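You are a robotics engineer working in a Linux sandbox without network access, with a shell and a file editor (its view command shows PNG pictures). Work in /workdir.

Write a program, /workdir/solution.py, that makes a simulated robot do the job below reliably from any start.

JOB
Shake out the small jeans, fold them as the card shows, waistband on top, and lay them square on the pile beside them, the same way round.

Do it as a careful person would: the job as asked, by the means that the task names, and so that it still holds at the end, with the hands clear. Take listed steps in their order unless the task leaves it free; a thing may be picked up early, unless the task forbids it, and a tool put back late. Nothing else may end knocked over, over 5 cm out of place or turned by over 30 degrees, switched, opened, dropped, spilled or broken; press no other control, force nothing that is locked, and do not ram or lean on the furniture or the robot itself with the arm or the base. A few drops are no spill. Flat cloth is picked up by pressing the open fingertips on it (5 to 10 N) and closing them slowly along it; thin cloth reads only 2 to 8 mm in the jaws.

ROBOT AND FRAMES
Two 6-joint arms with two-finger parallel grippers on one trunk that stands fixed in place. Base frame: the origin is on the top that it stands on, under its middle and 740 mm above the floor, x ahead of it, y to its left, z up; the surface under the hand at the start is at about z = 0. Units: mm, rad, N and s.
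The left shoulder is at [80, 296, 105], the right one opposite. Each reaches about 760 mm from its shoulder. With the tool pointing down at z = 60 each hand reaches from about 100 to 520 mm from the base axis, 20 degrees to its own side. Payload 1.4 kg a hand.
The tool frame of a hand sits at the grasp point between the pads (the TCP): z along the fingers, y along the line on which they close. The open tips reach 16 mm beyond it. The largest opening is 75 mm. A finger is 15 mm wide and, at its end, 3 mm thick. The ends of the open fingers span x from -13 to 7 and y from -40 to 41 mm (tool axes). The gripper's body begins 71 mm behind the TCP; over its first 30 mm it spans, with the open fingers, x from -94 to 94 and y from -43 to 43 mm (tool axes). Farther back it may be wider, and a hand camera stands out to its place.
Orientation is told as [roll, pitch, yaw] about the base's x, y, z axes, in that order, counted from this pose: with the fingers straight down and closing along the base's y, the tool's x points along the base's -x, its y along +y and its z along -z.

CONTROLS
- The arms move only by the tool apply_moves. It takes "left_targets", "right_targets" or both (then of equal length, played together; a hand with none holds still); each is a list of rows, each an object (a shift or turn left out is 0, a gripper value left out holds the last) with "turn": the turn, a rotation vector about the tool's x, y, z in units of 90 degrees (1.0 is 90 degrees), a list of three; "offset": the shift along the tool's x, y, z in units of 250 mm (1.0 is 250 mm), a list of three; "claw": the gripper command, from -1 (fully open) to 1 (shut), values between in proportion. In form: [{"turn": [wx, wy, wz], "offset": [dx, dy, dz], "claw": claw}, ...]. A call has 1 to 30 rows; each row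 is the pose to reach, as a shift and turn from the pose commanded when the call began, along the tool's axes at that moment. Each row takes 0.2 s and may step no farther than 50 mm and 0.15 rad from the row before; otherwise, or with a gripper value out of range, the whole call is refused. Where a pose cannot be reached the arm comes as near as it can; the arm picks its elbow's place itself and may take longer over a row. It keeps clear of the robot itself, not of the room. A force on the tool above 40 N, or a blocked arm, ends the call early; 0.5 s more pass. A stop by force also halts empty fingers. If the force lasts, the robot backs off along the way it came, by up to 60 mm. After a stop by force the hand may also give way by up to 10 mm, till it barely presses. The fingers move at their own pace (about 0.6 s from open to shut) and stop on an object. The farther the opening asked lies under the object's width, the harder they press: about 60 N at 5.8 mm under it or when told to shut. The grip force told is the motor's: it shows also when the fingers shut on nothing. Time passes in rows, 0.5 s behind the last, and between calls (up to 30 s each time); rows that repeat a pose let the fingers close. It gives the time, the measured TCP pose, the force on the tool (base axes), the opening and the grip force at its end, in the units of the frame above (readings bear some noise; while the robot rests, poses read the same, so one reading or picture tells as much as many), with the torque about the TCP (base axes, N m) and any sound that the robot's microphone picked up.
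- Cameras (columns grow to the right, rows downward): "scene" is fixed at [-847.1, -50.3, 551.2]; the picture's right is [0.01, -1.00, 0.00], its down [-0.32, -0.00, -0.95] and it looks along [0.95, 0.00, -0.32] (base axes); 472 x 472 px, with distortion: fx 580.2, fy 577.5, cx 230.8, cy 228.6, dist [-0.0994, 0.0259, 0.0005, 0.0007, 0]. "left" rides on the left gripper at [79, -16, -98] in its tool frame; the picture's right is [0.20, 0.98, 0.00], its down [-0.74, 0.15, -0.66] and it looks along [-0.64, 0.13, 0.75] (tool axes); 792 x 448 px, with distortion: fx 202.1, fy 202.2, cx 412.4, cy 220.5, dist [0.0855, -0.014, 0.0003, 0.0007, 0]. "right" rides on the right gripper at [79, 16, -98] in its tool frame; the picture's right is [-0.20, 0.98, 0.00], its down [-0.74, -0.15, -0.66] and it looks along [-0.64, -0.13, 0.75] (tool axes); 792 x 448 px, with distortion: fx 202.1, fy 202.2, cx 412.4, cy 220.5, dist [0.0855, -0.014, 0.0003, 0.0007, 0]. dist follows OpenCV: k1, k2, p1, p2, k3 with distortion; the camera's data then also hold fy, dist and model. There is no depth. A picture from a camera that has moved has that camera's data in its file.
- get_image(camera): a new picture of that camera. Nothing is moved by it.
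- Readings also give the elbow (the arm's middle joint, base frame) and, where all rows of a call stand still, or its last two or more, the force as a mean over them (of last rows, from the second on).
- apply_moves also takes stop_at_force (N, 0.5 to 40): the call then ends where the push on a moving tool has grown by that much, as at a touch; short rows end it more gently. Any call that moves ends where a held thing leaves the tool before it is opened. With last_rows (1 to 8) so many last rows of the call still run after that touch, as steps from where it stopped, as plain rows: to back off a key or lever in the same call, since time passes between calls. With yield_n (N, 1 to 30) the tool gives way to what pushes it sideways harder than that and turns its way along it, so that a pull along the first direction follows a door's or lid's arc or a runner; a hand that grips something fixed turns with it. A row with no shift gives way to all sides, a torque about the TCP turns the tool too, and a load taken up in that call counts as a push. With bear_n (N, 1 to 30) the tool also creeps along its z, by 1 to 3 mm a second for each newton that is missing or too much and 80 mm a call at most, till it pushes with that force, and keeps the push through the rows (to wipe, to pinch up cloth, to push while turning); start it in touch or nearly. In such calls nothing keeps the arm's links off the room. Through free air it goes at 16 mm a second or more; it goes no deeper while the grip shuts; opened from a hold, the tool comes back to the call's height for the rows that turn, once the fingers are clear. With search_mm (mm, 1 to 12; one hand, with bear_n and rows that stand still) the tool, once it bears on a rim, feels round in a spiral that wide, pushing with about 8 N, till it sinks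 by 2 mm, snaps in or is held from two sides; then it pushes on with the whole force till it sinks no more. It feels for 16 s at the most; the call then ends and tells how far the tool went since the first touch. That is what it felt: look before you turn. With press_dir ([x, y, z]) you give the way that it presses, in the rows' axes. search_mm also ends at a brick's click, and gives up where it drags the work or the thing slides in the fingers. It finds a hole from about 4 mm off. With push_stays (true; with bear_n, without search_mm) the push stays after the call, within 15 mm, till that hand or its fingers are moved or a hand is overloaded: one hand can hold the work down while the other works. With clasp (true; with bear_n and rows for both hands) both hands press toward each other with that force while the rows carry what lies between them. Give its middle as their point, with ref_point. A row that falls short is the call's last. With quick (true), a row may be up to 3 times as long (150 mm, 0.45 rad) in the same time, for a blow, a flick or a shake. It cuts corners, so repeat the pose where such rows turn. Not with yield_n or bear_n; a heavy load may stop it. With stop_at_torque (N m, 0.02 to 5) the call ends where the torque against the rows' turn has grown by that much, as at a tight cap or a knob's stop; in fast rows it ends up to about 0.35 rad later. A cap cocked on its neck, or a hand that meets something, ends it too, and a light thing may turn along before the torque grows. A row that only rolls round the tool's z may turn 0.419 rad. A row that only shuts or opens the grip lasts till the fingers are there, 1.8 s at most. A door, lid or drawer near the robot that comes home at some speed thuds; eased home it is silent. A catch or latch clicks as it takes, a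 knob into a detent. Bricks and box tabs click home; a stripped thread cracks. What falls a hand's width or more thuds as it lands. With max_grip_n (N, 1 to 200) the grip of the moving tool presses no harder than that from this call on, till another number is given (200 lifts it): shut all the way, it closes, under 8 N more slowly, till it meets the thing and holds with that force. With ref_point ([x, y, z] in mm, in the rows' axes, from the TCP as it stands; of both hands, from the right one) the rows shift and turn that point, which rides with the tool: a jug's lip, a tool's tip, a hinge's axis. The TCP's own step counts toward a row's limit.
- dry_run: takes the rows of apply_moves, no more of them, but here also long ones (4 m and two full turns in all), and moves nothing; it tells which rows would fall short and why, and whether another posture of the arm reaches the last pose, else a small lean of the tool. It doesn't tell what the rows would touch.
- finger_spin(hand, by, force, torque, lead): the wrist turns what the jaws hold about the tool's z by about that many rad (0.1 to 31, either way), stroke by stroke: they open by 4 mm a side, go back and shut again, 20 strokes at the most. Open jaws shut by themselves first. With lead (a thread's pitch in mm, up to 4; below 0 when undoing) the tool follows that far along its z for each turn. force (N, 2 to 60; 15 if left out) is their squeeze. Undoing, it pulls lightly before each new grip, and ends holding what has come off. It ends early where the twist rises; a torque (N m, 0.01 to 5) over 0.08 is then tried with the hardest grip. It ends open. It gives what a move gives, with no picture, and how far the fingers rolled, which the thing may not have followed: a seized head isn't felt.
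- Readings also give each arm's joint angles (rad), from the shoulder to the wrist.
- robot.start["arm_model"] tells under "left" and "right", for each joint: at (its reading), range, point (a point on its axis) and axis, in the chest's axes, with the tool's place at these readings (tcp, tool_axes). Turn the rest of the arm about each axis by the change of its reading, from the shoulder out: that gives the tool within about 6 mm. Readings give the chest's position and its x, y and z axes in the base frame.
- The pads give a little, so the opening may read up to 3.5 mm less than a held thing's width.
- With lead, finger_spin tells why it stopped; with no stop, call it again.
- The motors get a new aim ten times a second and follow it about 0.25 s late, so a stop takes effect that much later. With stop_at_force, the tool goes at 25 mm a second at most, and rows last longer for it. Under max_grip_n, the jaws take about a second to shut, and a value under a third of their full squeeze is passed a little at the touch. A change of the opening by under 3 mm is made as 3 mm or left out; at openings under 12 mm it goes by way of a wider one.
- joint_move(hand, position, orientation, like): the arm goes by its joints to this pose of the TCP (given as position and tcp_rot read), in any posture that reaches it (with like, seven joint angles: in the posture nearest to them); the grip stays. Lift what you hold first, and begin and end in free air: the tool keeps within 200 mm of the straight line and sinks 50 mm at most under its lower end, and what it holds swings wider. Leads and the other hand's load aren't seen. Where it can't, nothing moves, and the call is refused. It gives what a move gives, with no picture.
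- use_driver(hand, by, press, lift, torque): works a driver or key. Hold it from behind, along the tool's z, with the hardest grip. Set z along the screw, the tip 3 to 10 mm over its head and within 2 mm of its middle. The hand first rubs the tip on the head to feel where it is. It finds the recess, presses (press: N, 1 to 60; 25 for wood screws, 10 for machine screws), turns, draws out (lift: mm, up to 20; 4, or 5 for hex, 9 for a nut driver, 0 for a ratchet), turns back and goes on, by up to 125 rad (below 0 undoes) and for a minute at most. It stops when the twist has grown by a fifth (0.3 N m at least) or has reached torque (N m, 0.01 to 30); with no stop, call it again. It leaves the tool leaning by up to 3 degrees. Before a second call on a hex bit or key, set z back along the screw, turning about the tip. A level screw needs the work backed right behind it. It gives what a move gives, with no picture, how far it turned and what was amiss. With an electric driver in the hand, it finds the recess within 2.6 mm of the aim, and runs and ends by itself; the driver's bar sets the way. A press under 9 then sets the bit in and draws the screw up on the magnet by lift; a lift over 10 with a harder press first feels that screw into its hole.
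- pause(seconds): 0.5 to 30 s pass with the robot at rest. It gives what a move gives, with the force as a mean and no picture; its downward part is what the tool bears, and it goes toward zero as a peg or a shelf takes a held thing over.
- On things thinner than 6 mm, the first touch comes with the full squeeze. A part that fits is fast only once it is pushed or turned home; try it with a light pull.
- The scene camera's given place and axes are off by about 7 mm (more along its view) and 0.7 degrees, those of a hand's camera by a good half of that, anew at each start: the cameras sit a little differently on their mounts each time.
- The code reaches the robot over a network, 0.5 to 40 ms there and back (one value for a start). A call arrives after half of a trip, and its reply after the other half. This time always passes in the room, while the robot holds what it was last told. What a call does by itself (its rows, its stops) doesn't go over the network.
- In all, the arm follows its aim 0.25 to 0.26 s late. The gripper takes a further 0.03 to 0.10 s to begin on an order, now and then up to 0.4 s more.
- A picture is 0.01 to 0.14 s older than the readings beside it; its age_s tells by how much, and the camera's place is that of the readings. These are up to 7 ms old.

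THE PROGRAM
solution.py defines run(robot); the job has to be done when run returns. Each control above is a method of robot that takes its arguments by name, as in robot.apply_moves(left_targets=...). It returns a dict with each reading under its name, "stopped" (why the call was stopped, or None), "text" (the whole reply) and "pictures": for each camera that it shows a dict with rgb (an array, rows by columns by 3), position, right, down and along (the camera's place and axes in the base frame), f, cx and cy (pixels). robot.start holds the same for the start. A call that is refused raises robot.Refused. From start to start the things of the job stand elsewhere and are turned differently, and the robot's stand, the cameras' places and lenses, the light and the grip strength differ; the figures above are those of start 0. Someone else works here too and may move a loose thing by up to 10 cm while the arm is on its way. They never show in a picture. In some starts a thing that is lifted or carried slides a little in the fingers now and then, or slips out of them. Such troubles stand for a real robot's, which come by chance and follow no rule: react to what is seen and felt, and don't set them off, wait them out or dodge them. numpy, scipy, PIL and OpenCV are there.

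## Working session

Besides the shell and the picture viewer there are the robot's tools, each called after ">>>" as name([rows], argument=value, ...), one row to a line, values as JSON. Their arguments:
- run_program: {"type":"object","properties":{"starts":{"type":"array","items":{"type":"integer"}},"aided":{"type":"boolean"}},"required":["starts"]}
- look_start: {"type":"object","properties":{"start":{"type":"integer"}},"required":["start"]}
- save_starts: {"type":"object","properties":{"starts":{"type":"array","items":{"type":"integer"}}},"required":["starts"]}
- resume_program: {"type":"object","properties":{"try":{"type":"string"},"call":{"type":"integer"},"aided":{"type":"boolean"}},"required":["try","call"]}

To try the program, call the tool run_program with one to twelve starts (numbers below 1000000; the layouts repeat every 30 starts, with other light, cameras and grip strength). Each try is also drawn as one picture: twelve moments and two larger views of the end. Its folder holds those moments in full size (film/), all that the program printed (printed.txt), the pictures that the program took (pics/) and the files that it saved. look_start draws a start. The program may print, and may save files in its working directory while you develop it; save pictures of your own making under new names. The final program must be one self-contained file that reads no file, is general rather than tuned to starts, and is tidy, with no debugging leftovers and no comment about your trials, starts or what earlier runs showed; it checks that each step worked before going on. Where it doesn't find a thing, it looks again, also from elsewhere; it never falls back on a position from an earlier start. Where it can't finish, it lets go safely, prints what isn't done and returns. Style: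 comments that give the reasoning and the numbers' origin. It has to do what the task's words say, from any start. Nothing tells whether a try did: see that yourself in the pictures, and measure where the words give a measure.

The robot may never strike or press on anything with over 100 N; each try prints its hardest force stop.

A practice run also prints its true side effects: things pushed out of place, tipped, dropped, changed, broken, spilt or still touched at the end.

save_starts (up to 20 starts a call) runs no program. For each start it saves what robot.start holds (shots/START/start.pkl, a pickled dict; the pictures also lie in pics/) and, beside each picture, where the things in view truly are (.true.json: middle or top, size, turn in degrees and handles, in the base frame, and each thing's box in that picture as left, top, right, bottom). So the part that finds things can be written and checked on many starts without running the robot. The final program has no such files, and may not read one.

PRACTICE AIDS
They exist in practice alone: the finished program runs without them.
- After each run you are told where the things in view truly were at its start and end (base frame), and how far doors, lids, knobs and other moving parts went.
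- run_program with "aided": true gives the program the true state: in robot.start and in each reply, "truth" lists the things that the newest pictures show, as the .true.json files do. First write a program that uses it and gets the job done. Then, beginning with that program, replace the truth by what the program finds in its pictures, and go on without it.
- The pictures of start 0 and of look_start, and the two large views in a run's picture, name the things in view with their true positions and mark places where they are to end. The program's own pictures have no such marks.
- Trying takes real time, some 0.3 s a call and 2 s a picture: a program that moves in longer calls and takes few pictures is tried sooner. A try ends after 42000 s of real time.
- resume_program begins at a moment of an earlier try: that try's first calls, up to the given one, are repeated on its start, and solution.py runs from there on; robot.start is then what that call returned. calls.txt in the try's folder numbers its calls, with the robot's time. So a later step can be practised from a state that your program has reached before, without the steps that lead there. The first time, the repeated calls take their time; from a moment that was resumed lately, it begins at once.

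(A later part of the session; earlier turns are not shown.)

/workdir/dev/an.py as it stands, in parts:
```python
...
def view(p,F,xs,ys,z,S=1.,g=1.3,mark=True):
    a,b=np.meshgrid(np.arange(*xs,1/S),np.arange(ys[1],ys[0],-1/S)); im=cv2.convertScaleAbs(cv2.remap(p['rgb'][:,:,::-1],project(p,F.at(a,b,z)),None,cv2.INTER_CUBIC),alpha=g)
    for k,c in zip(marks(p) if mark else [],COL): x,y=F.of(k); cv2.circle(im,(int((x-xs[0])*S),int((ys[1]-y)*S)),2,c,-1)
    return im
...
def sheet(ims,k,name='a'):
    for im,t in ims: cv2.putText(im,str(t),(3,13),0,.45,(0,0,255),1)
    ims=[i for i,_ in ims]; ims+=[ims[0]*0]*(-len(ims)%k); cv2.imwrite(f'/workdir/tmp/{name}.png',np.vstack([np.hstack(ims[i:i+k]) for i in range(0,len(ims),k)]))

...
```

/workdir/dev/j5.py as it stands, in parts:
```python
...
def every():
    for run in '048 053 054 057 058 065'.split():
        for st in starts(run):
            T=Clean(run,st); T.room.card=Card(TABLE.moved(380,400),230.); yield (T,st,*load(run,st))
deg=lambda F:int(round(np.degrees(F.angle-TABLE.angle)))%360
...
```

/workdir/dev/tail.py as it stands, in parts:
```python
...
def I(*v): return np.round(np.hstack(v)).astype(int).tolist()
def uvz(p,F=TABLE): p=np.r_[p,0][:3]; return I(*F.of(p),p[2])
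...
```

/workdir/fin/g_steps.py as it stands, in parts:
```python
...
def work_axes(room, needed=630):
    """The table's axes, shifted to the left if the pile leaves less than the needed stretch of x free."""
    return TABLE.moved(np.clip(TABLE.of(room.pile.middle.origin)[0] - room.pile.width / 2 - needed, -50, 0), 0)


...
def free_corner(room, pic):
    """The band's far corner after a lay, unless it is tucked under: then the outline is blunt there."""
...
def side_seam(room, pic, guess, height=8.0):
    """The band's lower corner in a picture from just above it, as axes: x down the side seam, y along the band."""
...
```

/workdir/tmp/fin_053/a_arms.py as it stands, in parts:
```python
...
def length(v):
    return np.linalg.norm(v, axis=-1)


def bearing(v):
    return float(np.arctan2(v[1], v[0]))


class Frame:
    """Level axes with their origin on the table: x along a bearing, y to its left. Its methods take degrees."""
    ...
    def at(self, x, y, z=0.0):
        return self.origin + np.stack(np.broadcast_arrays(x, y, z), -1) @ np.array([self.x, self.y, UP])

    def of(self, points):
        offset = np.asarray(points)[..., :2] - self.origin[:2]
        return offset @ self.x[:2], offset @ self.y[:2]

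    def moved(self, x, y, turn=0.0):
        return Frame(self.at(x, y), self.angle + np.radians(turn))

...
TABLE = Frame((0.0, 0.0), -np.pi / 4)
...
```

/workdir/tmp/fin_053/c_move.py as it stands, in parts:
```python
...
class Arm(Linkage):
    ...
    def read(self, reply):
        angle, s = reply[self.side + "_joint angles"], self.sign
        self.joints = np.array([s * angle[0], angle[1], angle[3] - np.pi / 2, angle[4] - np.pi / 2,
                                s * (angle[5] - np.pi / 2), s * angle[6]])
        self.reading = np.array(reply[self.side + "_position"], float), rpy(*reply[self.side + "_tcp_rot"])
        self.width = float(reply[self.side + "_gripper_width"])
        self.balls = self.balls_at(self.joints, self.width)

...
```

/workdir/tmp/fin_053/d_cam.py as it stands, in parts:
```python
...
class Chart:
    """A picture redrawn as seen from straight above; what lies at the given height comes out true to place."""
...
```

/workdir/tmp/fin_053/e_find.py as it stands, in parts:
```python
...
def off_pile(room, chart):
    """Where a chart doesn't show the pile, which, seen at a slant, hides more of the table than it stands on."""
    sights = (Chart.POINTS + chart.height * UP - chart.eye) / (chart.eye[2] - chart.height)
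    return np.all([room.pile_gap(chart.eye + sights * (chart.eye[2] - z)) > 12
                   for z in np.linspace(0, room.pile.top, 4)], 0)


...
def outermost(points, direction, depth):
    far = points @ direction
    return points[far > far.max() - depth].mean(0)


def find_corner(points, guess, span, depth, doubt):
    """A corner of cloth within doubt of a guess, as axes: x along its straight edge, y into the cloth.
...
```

View /workdir/tmp/a.png

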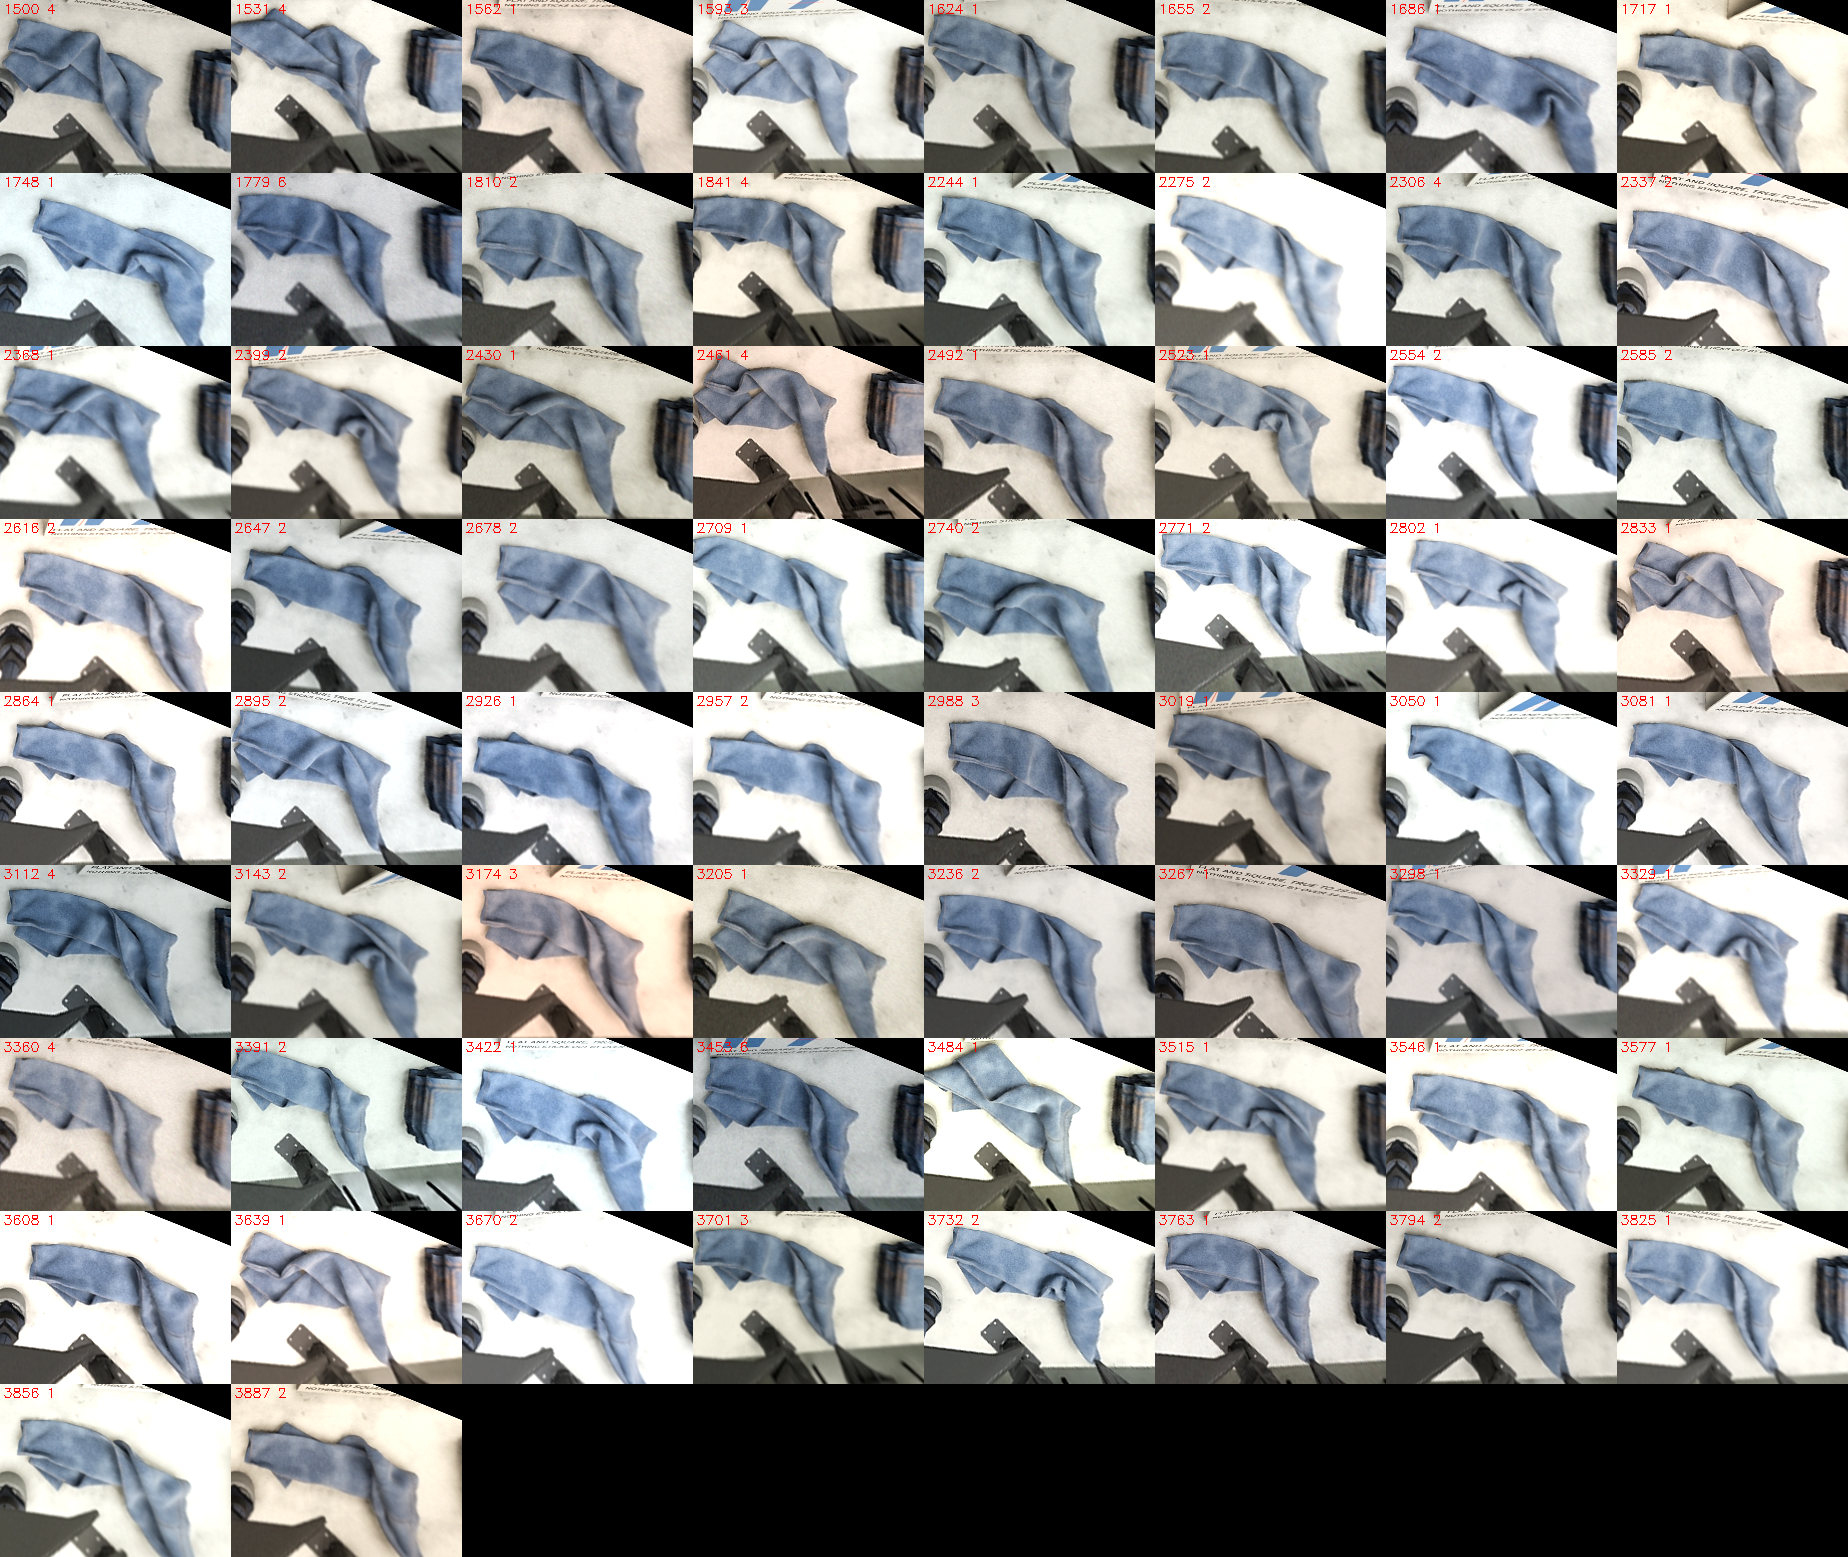

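```bash
cd /workdir && cat > dev/j6.py <<'EOF'
exec(open('/workdir/dev/j5.py').read().rsplit("if __name__",1)[0])
ims=[]
for T,st,P,lay in every():
    out=[]
    for pin in P[4:]:
        hand=Frame(pin['tip'],bearing(pin['turn'][:,1])); ch=Chart(pin,pin['tip'][2]+2)
        pts=Chart.POINTS[ndimage.binary_opening((ch.blue > 0.14) & (ch.light > 0.2), iterations=2) & off_pile(T.room, ch)]
        W=hand.moved(0,0,90).moved(-10,-17); near=pts[length(pts-W.origin)<55]; c=outermost(near,W.moved(0,0,-135).x,3)
        x,y=Frame(c,W.angle).of(pts); r=np.hypot(x,y); an=np.degrees(np.arctan2(y,x)); off=np.percentile(an[(r>40)&(r<50)&(abs(an)<90)],.5)
        f=find_corner(pts,Frame(c,W.angle),(8,50),12,22)
        out.append(f"h{deg(W)} ring{off:+.0f} fit{'%+.0f'%np.degrees(f.angle-W.angle) if f else '--'} d{I(W.of(c))} c{uvz(c)[:2]}")
        if st in(1686,1748,2399,3143,3329,3515,3732,3794,3763):
            im=view(pin,TABLE.moved(*TABLE.of(P[4]['tip'])),(-70,50),(-50,60),pin['tip'][2]+2,2.4,mark=False)
            for p,col in((c,(0,0,255)),(pin['tip'],(0,255,0))):
                a,b=TABLE.moved(*TABLE.of(P[4]['tip'])).of(p); cv2.circle(im,(int((a+70)*2.4),int((60-b)*2.4)),3,col,-1)
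            ims.append((im,st))
    print(st,' | '.join(out))
sheet(ims,6)
EOF
python3 dev/j6.py
```

```text
1500 h166 ring-5 fit-2 d[0, -3] c[465, 80]
1531 h156 ring-9 fit-14 d[8, -5] c[497, 80] | h156 ring-10 fit-- d[3, -1] c[494, 80]
1562 h159 ring-13 fit-9 d[3, -4] c[494, 72] | h159 ring-13 fit-16 d[2, -4] c[494, 73]
1593 h166 ring-8 fit-- d[6, 3] c[474, 83] | h166 ring-8 fit-- d[-3, 0] c[476, 83]
1624 h164 ring-19 fit-18 d[-5, -4] c[479, 58] | h164 ring-19 fit-18 d[-1, -2] c[479, 60]
1655 h163 ring-13 fit-20 d[-1, -1] c[497, 82]
1686 h150 ring+19 fit+22 d[12, -9] c[502, 116] | h150 ring+19 fit-- d[8, -6] c[498, 124] | h149 ring+22 fit-- d[4, -3] c[495, 129]
1717 h139 ring+0 fit-1 d[4, -3] c[512, 68] | h139 ring+0 fit-4 d[6, -1] c[508, 70] | h139 ring+2 fit-7 d[1, -2] c[506, 74]
1748 h155 ring+20 fit+23 d[14, -1] c[551, 116] | h155 ring+18 fit+25 d[0, -4] c[549, 118] | h155 ring+21 fit+32 d[-1, 2] c[550, 120]
1779 h167 ring-10 fit-8 d[-2, -6] c[508, 95] | h167 ring-8 fit-7 d[1, -3] c[508, 97]
1810 h164 ring-8 fit-18 d[1, -6] c[500, 83] | h163 ring-8 fit-10 d[3, 0] c[498, 85]
1841 h161 ring-13 fit-18 d[-1, 0] c[503, 82]
2244 h171 ring-21 fit-18 d[-12, -6] c[484, 70] | h171 ring-22 fit-18 d[-1, -4] c[487, 74] | h171 ring-22 fit-28 d[1, -3] c[486, 76]
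2275 h167 ring-20 fit-18 d[-9, -2] c[473, 55] | h166 ring-20 fit-22 d[-4, -3] c[475, 56] | h167 ring-20 fit-33 d[0, -3] c[476, 57]
2306 h164 ring-13 fit-17 d[2, -2] c[498, 87]
2337 h165 ring-6 fit-7 d[0, -6] c[490, 109] | h165 ring-4 fit-9 d[3, -2] c[488, 110]
2368 h169 ring-9 fit-12 d[3, -1] c[475, 86]
2399 h154 ring+27 fit+35 d[18, -16] c[511, 156] | h154 ring+27 fit-- d[20, -9] c[503, 162] | h153 ring+28 fit+35 d[14, -5] c[498, 167]
2430 h165 ring-8 fit-- d[6, 4] c[458, 83] | h165 ring-8 fit-- d[-7, -3] c[456, 82] | h165 ring-7 fit-11 d[0, -1] c[458, 83]
2461 h160 ring-2 fit-- d[4, 0] c[482, 85] | h159 ring-1 fit-1 d[2, 0] c[480, 85]
2492 h152 ring-9 fit-6 d[-1, -6] c[504, 71] | h151 ring-6 fit-6 d[4, -6] c[504, 76] | h151 ring-5 fit-- d[3, -2] c[502, 81]
2523 h171 ring-7 fit-21 d[1, -6] c[512, 109] | h171 ring-7 fit-- d[6, -3] c[506, 112] | h171 ring-7 fit-19 d[3, 0] c[506, 112]
2554 h167 ring-24 fit-- d[-6, 2] c[465, 51] | h167 ring-26 fit-35 d[-3, -1] c[467, 49]
2585 h170 ring-18 fit-- d[-2, 0] c[451, 53]
2616 h158 ring-14 fit-14 d[-4, -3] c[498, 67] | h158 ring-10 fit-16 d[3, -4] c[498, 71] | h158 ring-9 fit-19 d[2, -2] c[496, 75]
2647 h152 ring-15 fit-10 d[-2, -4] c[494, 70] | h152 ring-15 fit-12 d[1, -4] c[494, 71]
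2678 h154 ring+0 fit-2 d[5, -12] c[530, 77] | h154 ring+1 fit-1 d[6, -3] c[527, 82] | h153 ring+1 fit-5 d[0, 0] c[526, 82]
2709 h162 ring-12 fit-17 d[1, 2] c[490, 81]
2740 h175 ring-9 fit-17 d[-4, -4] c[481, 101] | h175 ring-10 fit-- d[4, 1] c[479, 101] | h176 ring-11 fit-- d[-4, 0] c[480, 101]
2771 h151 ring-4 fit-13 d[7, 0] c[502, 69] | h152 ring-7 fit-6 d[3, -1] c[499, 70]
2802 h150 ring+7 fit-8 d[7, -3] c[528, 87] | h150 ring+8 fit-- d[3, -2] c[526, 90]
2833 h152 ring+5 fit+4 d[5, -9] c[497, 81] | h152 ring+9 fit-- d[4, -4] c[494, 87] | h152 ring+8 fit+11 d[3, -1] c[493, 88]
2864 h158 ring-15 fit-14 d[-2, -3] c[496, 73] | h157 ring-15 fit-14 d[-1, -2] c[496, 71]
2895 h168 ring-7 fit-13 d[2, -5] c[490, 80] | h168 ring-7 fit-6 d[5, -2] c[487, 84] | h168 ring-9 fit-8 d[0, 1] c[486, 82]
2926 h166 ring-25 fit-24 d[-9, -2] c[479, 62] | h166 ring-25 fit-28 d[-2, -2] c[484, 61]
2957 h164 ring-28 fit-32 d[-3, 1] c[482, 53] | h163 ring-35 fit-37 d[0, -2] c[472, 59]
2988 h160 ring-9 fit-12 d[4, -4] c[492, 79] | h160 ring-8 fit-14 d[6, -1] c[488, 81] | h161 ring-10 fit-21 d[1, 0] c[488, 81]
3019 h167 ring-16 fit-- d[4, -2] c[459, 65] | h167 ring-16 fit-23 d[-2, -3] c[460, 64]
3050 h157 ring-13 fit-11 d[-2, -9] c[536, 63] | h157 ring-12 fit-12 d[8, -4] c[530, 70] | h157 ring-13 fit-19 d[5, -2] c[526, 72]
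3081 h151 ring-5 fit-2 d[1, -2] c[478, 73]
3112 h168 ring-10 fit-5 d[1, -4] c[498, 96] | h168 ring-7 fit-4 d[4, -4] c[495, 100] | h168 ring-5 fit-4 d[1, -2] c[497, 101]
3143 h162 ring+20 fit-- d[14, -4] c[506, 154] | h163 ring+19 fit-- d[4, -2] c[502, 155] | h163 ring+17 fit+2 d[2, 0] c[501, 156]
3174 h161 ring-9 fit-7 d[-2, -6] c[496, 75] | h161 ring-9 fit-17 d[4, -3] c[494, 77] | h161 ring-8 fit-21 d[1, 0] c[491, 80]
3205 h167 ring-12 fit-- d[0, 1] c[477, 73]
3236 h163 ring-8 fit-5 d[-3, -6] c[504, 89] | h163 ring-7 fit-15 d[5, -3] c[500, 92] | h163 ring-8 fit-13 d[2, -1] c[498, 93]
3267 h174 ring-20 fit-- d[0, -3] c[460, 68] | h174 ring-20 fit-- d[3, -3] c[459, 70]
3298 h164 ring-18 fit-16 d[2, -3] c[478, 67] | h165 ring-16 fit-14 d[0, -3] c[477, 68]
3329 h152 ring+12 fit-3 d[5, 1] c[500, 110] | h152 ring+13 fit+9 d[4, -3] c[500, 111] | h152 ring+13 fit-7 d[0, 2] c[497, 112]
3360 h173 ring-23 fit-34 d[-5, -5] c[467, 62] | h173 ring-21 fit-27 d[3, -5] c[465, 66] | h173 ring-20 fit-26 d[4, -2] c[464, 66]
3391 h158 ring-17 fit-15 d[-9, -3] c[492, 57] | h157 ring-16 fit-14 d[1, -3] c[494, 57]
3422 h164 ring-5 fit-16 d[3, -4] c[512, 100] | h165 ring-7 fit-13 d[1, 1] c[510, 101]
3453 h162 ring-9 fit-12 d[0, -9] c[498, 82] | h162 ring-5 fit-9 d[4, -6] c[496, 88] | h162 ring-5 fit-10 d[1, -2] c[496, 91]
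3484 h164 ring-6 fit-- d[5, -1] c[485, 71] | h164 ring-5 fit-- d[3, -1] c[484, 72]
3515 h152 ring+27 fit-- d[12, -4] c[501, 141] | h152 ring+26 fit-- d[6, -1] c[498, 146] | h152 ring+24 fit-- d[0, 1] c[497, 145]
3546 h161 ring-15 fit-13 d[6, -3] c[488, 58] | h161 ring-13 fit-20 d[-2, -6] c[488, 61] | h161 ring-13 fit-27 d[4, 0] c[486, 63]
3577 h159 ring-15 fit-14 d[-5, -5] c[496, 71] | h158 ring-11 fit-23 d[7, -5] c[492, 79] | h158 ring-11 fit-- d[4, -3] c[488, 83]
3608 h171 ring-22 fit-- d[-4, -3] c[502, 70] | h171 ring-22 fit-22 d[-3, -2] c[508, 68]
3639 h155 ring+2 fit-3 d[5, -6] c[486, 78] | h155 ring+1 fit+0 d[2, -3] c[484, 80]
3670 h160 ring-10 fit-17 d[8, -5] c[475, 74] | h160 ring-11 fit-15 d[3, -2] c[474, 76]
3701 h162 ring-11 fit-14 d[1, -4] c[492, 90] | h162 ring-11 fit-16 d[3, 0] c[491, 91]
3732 h148 ring+18 fit+25 d[10, -4] c[545, 110] | h147 ring+17 fit+25 d[-1, -1] c[543, 111]
3763 h162 ring-10 fit-- d[3, -2] c[514, 87] | h162 ring-11 fit-- d[3, -1] c[510, 88]
3794 h158 ring+23 fit+11 d[15, 2] c[508, 141] | h158 ring+21 fit-- d[0, -4] c[510, 141]
3825 h163 ring-11 fit-18 d[4, -2] c[492, 75] | h163 ring-11 fit-18 d[2, -1] c[490, 77]
3856 h171 ring-16 fit-17 d[2, -2] c[455, 52] | h171 ring-15 fit-18 d[-2, 0] c[456, 53]
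3887 h156 ring-17 fit-17 d[-4, -3] c[498, 59] | h155 ring-18 fit-22 d[1, -1] c[496, 59]
```

View /workdir/tmp/a.png

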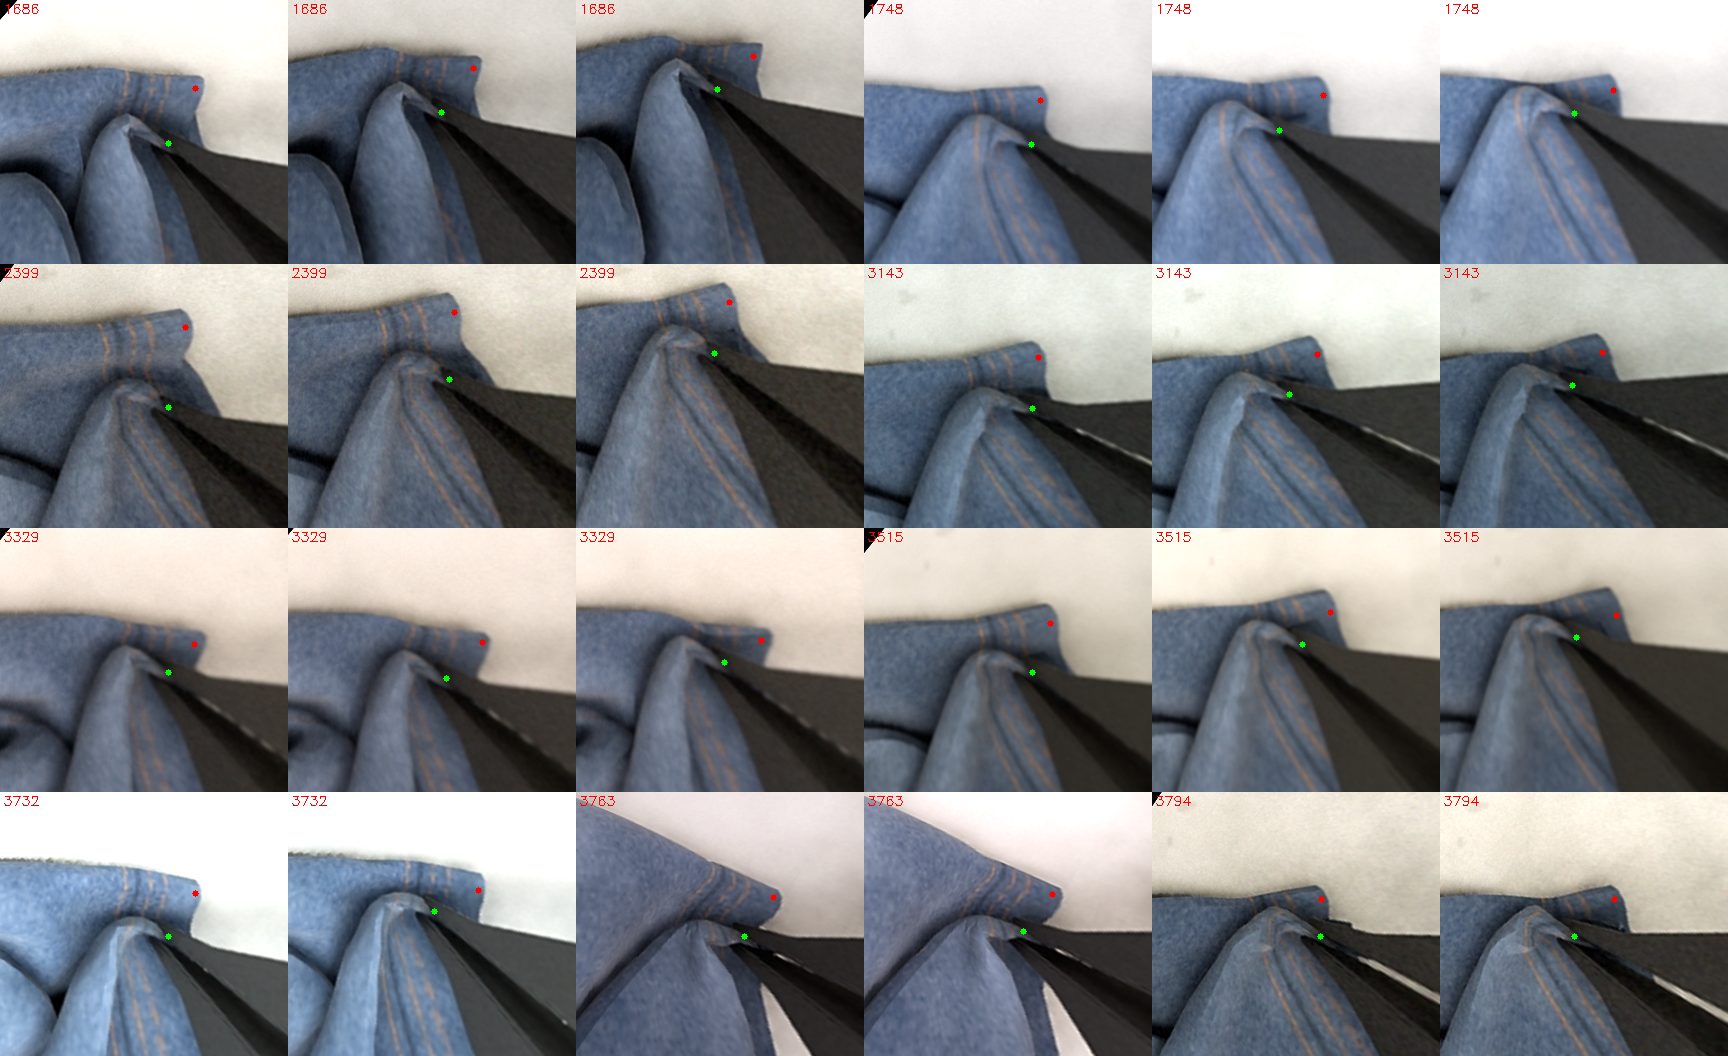

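```bash
cd /workdir && cat > dev/j7.py <<'EOF'
exec(open('/workdir/dev/j5.py').read().rsplit("if __name__",1)[0])
def ring_seam(room, pic, guess, height=8.0):
    chart = Chart(pic, height)
    points = Chart.POINTS[ndimage.binary_opening((chart.blue > 0.14) & (chart.light > 0.2), iterations=2) & off_pile(room, chart)]
    near = points[length(points - guess.origin) < 55]
    if len(near) < 30:
        return guess
    guess = Frame(outermost(near, guess.moved(0, 0, -135).x, 3), guess.angle)
    x, y = guess.of(points[abs(length(points - guess.origin) - 45) < 5])
    return guess.moved(0, 0, np.clip(np.degrees(np.percentile(np.arctan2(y, x), 0.5)), -30, 30))
E=[]
for T,st,P,lay in every():
    ax=work_axes(T.room); pin=P[4]; W=Frame(pin['tip'],bearing(pin['turn'][:,1])).moved(0,0,90); end=ring_seam(T.room,pin,W.moved(-10,-17),pin['tip'][2]+2)
    start=ax.at(470,-170); corner=free_corner(T.room,dict(P[0],cast=P[1]['cast']))
    tgt=start+(P[1]['tip']*[1,1,0]-start)/.55; a=bearing(tgt-start)+np.radians(78); s0=Frame(tgt,a).moved(-16,-16)
    o=[s0]; n=[s0]
    for p in P[1:4]: o.append(side_seam(T.room,p,o[-1])); n.append(ring_seam(T.room,p,n[-1]))
    print(st,'old',[deg(k) for k in o],'hand-5',deg(W)-5,'| new',[deg(k) for k in n[1:]],'pin',deg(end),'dpos',I(o[-1].of(n[-1].origin)),'moved',I(n[-1].of(end.origin)))
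    E.append((deg(W)-deg(end),deg(n[-1])-deg(end)))
E=np.array(E); print(np.median(E,0),E.std(0),E.min(0),E.max(0))
EOF
python3 dev/j7.py; grep -n "def steer" -A32 fin/b_plan.py
```

```text
1500 old [162, 162, 158, 160] hand-5 161 | new [143, 153, 157] pin 161 dpos [0, 0] moved [7, -8]
1531 old [160, 150, 149, 151] hand-5 151 | new [146, 144, 145] pin 147 dpos [-1, 1] moved [17, -10]
1562 old [166, 151, 157, 154] hand-5 154 | new [149, 153, 151] pin 146 dpos [0, 0] moved [10, -10]
1593 old [169, 169, 158, 161] hand-5 161 | new [143, 155, 159] pin 158 dpos [0, 0] moved [12, -2]
1624 old [167, 154, 164, 159] hand-5 159 | new [153, 157, 155] pin 145 dpos [-1, 0] moved [3, -9]
1655 old [162, 162, 151, 158] hand-5 158 | new [144, 150, 155] pin 150 dpos [0, 1] moved [5, -4]
1686 old [160, 144, 144, 144] hand-5 145 | new [143, 156, 166] pin 169 dpos [2, -2] moved [11, -15]
1717 old [165, 165, 165, 165] hand-5 134 | new [137, 142, 142] pin 139 dpos [-2, 3] moved [10, -10]
1748 old [159, 150, 150, 150] hand-5 150 | new [147, 168, 176] pin 175 dpos [3, -2] moved [13, -8]
1779 old [160, 145, 156, 162] hand-5 162 | new [143, 150, 156] pin 156 dpos [0, 0] moved [8, -10]
1810 old [160, 144, 154, 159] hand-5 159 | new [142, 150, 153] pin 155 dpos [0, 1] moved [10, -8]
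1841 old [161, 161, 153, 156] hand-5 156 | new [144, 149, 150] pin 147 dpos [0, 0] moved [7, -4]
2244 old [168, 159, 168, 166] hand-5 166 | new [156, 161, 160] pin 150 dpos [-1, 1] moved [-2, -12]
2275 old [171, 155, 164, 160] hand-5 162 | new [152, 155, 156] pin 147 dpos [-1, 1] moved [0, -10]
2306 old [162, 162, 155, 159] hand-5 159 | new [142, 149, 153] pin 151 dpos [0, 0] moved [9, -7]
2337 old [164, 164, 158, 160] hand-5 160 | new [145, 154, 163] pin 159 dpos [0, 0] moved [8, -10]
2368 old [165, 152, 160, 164] hand-5 164 | new [149, 155, 160] pin 160 dpos [-1, 1] moved [11, -5]
2399 old [161, 148, 148, 148] hand-5 149 | new [149, 166, 181] pin 180 dpos [34, -31] moved [7, 0]
2430 old [162, 148, 157, 160] hand-5 160 | new [149, 157, 159] pin 157 dpos [0, 0] moved [10, -2]
2461 old [162, 148, 157, 155] hand-5 155 | new [149, 156, 159] pin 159 dpos [0, 0] moved [9, -6]
2492 old [166, 166, 166, 166] hand-5 147 | new [141, 141, 144] pin 143 dpos [-2, 2] moved [7, -9]
2523 old [159, 153, 161, 166] hand-5 166 | new [150, 153, 162] pin 164 dpos [0, 0] moved [10, -10]
2554 old [169, 157, 163, 161] hand-5 162 | new [156, 159, 157] pin 142 dpos [0, 0] moved [1, -4]
2585 old [171, 158, 166, 165] hand-5 165 | new [154, 160, 160] pin 152 dpos [0, 1] moved [4, -3]
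2616 old [169, 169, 169, 153] hand-5 153 | new [141, 144, 149] pin 144 dpos [-3, 2] moved [5, -8]
2647 old [166, 157, 148, 147] hand-5 147 | new [152, 145, 144] pin 137 dpos [0, 0] moved [4, -9]
2678 old [165, 165, 165, 148] hand-5 149 | new [142, 143, 144] pin 154 dpos [-2, 2] moved [14, -15]
2709 old [166, 166, 152, 157] hand-5 157 | new [143, 148, 153] pin 150 dpos [0, 1] moved [7, -4]
2740 old [165, 153, 166, 170] hand-5 170 | new [152, 162, 166] pin 166 dpos [0, 0] moved [4, -7]
2771 old [165, 165, 165, 148] hand-5 146 | new [139, 144, 146] pin 147 dpos [-1, 1] moved [13, -7]
2802 old [168, 168, 154, 145] hand-5 145 | new [142, 147, 153] pin 156 dpos [-1, 1] moved [13, -11]
2833 old [166, 166, 166, 166] hand-5 147 | new [140, 146, 147] pin 157 dpos [-1, 1] moved [12, -15]
2864 old [167, 153, 158, 153] hand-5 153 | new [151, 155, 151] pin 142 dpos [0, 0] moved [5, -9]
2895 old [161, 144, 160, 163] hand-5 163 | new [144, 154, 157] pin 160 dpos [-1, 1] moved [9, -9]
2926 old [166, 154, 164, 161] hand-5 161 | new [152, 158, 156] pin 141 dpos [0, 0] moved [-2, -8]
2957 old [164, 154, 161, 158] hand-5 159 | new [151, 154, 153] pin 136 dpos [-1, 1] moved [5, -7]
2988 old [160, 146, 152, 155] hand-5 155 | new [145, 148, 150] pin 152 dpos [0, 0] moved [12, -7]
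3019 old [170, 156, 165, 165] hand-5 162 | new [155, 159, 159] pin 151 dpos [0, 1] moved [11, -8]
3050 old [162, 162, 151, 152] hand-5 152 | new [143, 146, 126] pin 144 dpos [-7, 9] moved [18, -11]
3081 old [166, 156, 157, 146] hand-5 146 | new [152, 152, 154] pin 146 dpos [0, 0] moved [7, -8]
3112 old [161, 148, 159, 163] hand-5 163 | new [147, 153, 158] pin 159 dpos [-1, 1] moved [8, -12]
3143 old [159, 152, 157, 157] hand-5 157 | new [148, 160, 179] pin 182 dpos [0, 0] moved [17, -16]
3174 old [167, 167, 152, 156] hand-5 156 | new [142, 149, 152] pin 152 dpos [0, 0] moved [7, -10]
3205 old [166, 166, 151, 162] hand-5 162 | new [148, 153, 156] pin 156 dpos [0, 0] moved [6, -3]
3236 old [164, 164, 151, 158] hand-5 158 | new [141, 148, 153] pin 154 dpos [-1, 1] moved [7, -12]
3267 old [168, 162, 167, 168] hand-5 169 | new [159, 162, 163] pin 154 dpos [0, 0] moved [9, -8]
3298 old [167, 152, 159, 159] hand-5 159 | new [151, 153, 154] pin 147 dpos [0, 0] moved [8, -10]
3329 old [160, 147, 147, 147] hand-5 147 | new [149, 159, 167] pin 165 dpos [2, -2] moved [8, -7]
3360 old [170, 170, 170, 170] hand-5 168 | new [141, 148, 152] pin 150 dpos [-1, 1] moved [5, -10]
3391 old [167, 167, 159, 153] hand-5 153 | new [146, 153, 149] pin 141 dpos [0, 0] moved [-1, -9]
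3422 old [158, 146, 154, 160] hand-5 159 | new [144, 149, 154] pin 159 dpos [0, 0] moved [12, -6]
3453 old [162, 162, 155, 157] hand-5 157 | new [142, 148, 152] pin 154 dpos [0, 0] moved [9, -12]
3484 old [164, 154, 147, 162] hand-5 159 | new [150, 154, 156] pin 158 dpos [1, -1] moved [14, -5]
3515 old [160, 146, 146, 146] hand-5 147 | new [148, 162, 176] pin 179 dpos [3, -3] moved [12, -13]
3546 old [164, 164, 156, 156] hand-5 156 | new [145, 153, 153] pin 146 dpos [0, 0] moved [12, -9]
3577 old [169, 169, 155, 152] hand-5 154 | new [141, 148, 149] pin 144 dpos [0, 0] moved [5, -11]
3608 old [166, 155, 167, 166] hand-5 166 | new [153, 160, 160] pin 149 dpos [-1, 1] moved [5, -9]
3639 old [167, 167, 167, 167] hand-5 150 | new [143, 147, 153] pin 156 dpos [-1, 1] moved [11, -13]
3670 old [167, 167, 152, 155] hand-5 155 | new [142, 147, 150] pin 150 dpos [-1, 1] moved [17, -7]
3701 old [165, 165, 154, 157] hand-5 157 | new [145, 152, 154] pin 151 dpos [0, 0] moved [8, -8]
3732 old [160, 160, 162, 169] hand-5 143 | new [142, 155, 161] pin 166 dpos [-1, 1] moved [11, -9]
3763 old [161, 161, 152, 158] hand-5 157 | new [143, 148, 153] pin 152 dpos [-1, 1] moved [11, -7]
3794 old [159, 153, 153, 153] hand-5 153 | new [150, 166, 181] pin 181 dpos [2, -2] moved [19, -10]
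3825 old [165, 165, 153, 159] hand-5 158 | new [143, 151, 156] pin 152 dpos [0, 0] moved [11, -4]
3856 old [167, 158, 166, 166] hand-5 166 | new [155, 159, 160] pin 155 dpos [0, 1] moved [10, -6]
3887 old [165, 150, 156, 151] hand-5 151 | new [149, 152, 147] pin 139 dpos [0, 0] moved [4, -8]
[9. 1.] [12.5  6. ] [-27 -18] [28 17]
69:def steer(arm, knots, start=None):
70-    """Joint angles that take the fingertips through knots that lie close together.
71-
72-    Dynamic programming over a grid of wrist angles finds the best way roughly; least squares then make it
73-    smooth and exact. Without a start, the arm may begin in any posture.
74-    """
75-    n = len(knots)
76-    tips, turns, slack = (np.array([getattr(k, part) for k in knots], float) for part in ("tip", "turn", "slack"))
77-    weights = np.array([np.broadcast_to(k.weights, 3) for k in knots], float)
78-
79-    def misfit(q, i, most=np.inf):
80-        p, R = arm.pose_at(q)
81-        gap = arm.room.clearance(arm, q, 12.0)
82-        askew = (R - turns[i]) * np.sqrt(np.minimum(weights[i], most))[..., None, :]
83-        crowded = np.stack([np.maximum(25 - gap, 0) / 30, np.maximum(7 - gap, 0) / 1.5], -1)    # 25 is good, 7 a must
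84-        return np.concatenate([(p + TIP * R[..., 2] - tips[i]) / slack[i][..., None],
85-                               askew.reshape(q.shape[:-1] + (9,)), crowded], -1)
86-
87-    total, back = 0.0 if start is None else 4 * ((WRIST_GRID - wrist_angles(start)) ** 2).sum(-1), []
88-    for i in range(n):
89-        back.append([])
90-        for axis in range(3 if i else 0):
91-            moves = np.stack([ndimage.shift(total, np.eye(3)[axis] * d, order=0, cval=1e9) + 0.2 * d * d
92-                              for d in range(-2, 3)])
93-            back[i].append(moves.argmin(0) - 2)
94-            total = moves.min(0)
95-        q = arm.reach(tips[i], WRIST_GRID)
96-        beyond = np.maximum(np.maximum(Q_LOW - q, q - Q_HIGH), 0).sum(-1)
97-        near, cost = beyond < 0.4, 400 + 400 * beyond
98-        cost[near] = np.minimum((misfit(q[near], i, 12.0)[:, 3:] ** 2).sum(-1), 300) + 100 * beyond[near]
99-        total = total + cost
100-    cell, wrist = list(np.unravel_index(total.argmin(), total.shape)), []
101-    for steps in back[::-1]:
```

```bash
cd /workdir && cat > dev/j8.py <<'EOF'
exec(open('/workdir/dev/j5.py').read().rsplit("if __name__",1)[0])
ims=[]
for T,st,P,lay in every():
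  if st in(3050,3794,2399,2957):
    for p,h in zip(P[1:5],(8,8,8,P[4]['tip'][2]+2)):
        ch=Chart(p,h); pts=Chart.POINTS[ndimage.binary_opening((ch.blue > 0.14) & (ch.light > 0.2), iterations=2) & off_pile(T.room, ch)]
        F=TABLE.moved(*TABLE.of(P[4]['tip'])); im=view(p,F,(-110,70),(-70,80),h,2.2,mark=False); x,y=F.of(pts)
        for a,b in zip(x,y): cv2.circle(im,(int((a+110)*2.2),int((80-b)*2.2)),0,(0,255,0),-1)
        ims.append((im,st))
sheet(ims,4)
EOF
python3 dev/j8.py; grep -n "^def patches" -A14 fin/e_find.py; grep -n "^def nearest" -A5 fin/e_find.py;  grep -n "^def off_pile" -A12 fin/e_find.py; grep -n "^def loose_cloth" -A6 fin/e_find.py; grep -n "find_corner" fin/*
```

```text
29:def patches(room, denim):
30-    """The points of each piece of denim that lies in front of the card, whose print is blue too."""
31-    denim = denim & (room.card.foot.of(Chart.POINTS)[1] < 20) & (length(Chart.POINTS) > MAST_FOOT)
32-    labels, n = ndimage.label(ndimage.binary_fill_holes(ndimage.binary_opening(denim, iterations=2)))
33-    pieces = [Chart.POINTS[labels == k + 1] for k in range(n)]
34-    return [piece for piece in pieces if area(piece) > 12000]       # a third of a folded pair
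35-
36-
37-def area(points):
38-    return len(points) * Chart.CELL ** 2
39-
40-
41-def nearest(pieces, place):
42-    """The piece that lies nearest to a place; no points if there is none."""
43-    return min(pieces, key=lambda piece: length(piece - place).min(), default=np.zeros((0, 3)))
41:def nearest(pieces, place):
42-    """The piece that lies nearest to a place; no points if there is none."""
43-    return min(pieces, key=lambda piece: length(piece - place).min(), default=np.zeros((0, 3)))
44-
45-
46-def off_pile(room, chart):
46:def off_pile(room, chart):
47-    """Where a chart doesn't show the pile, which, seen at a slant, hides more of the table than it stands on."""
48-    sights = (Chart.POINTS + chart.height * UP - chart.eye) / (chart.eye[2] - chart.height)
49-    return np.all([room.pile_gap(chart.eye + sights * (chart.eye[2] - z)) > 12
50-                   for z in np.linspace(0, room.pile.top, 4)], 0)
51-
52-
53-def loose_cloth(room, chart):
54-    return patches(room, chart.denim & off_pile(room, chart))
55-
56-
57-def box(points):
58-    """The smallest rectangle round some points: axes at its middle with x along it, its length and its width."""
53:def loose_cloth(room, chart):
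54-    return patches(room, chart.denim & off_pile(room, chart))
55-
56-
57-def box(points):
58-    """The smallest rectangle round some points: axes at its middle with x along it, its length and its width."""
59-    middle, size, angle = cv2.minAreaRect(points[:, :2].astype(np.float32))
fin/e_find.py:122:def find_corner(points, guess, span, depth, doubt):
fin/g_steps.py:115:        found = find_corner(nearest(loose_cloth(room, chart), corner.origin), corner, (15, 85), 15, 35)
fin/g_steps.py:171:    seam = find_corner(points, guess, (8, 50), 12, 22)
```

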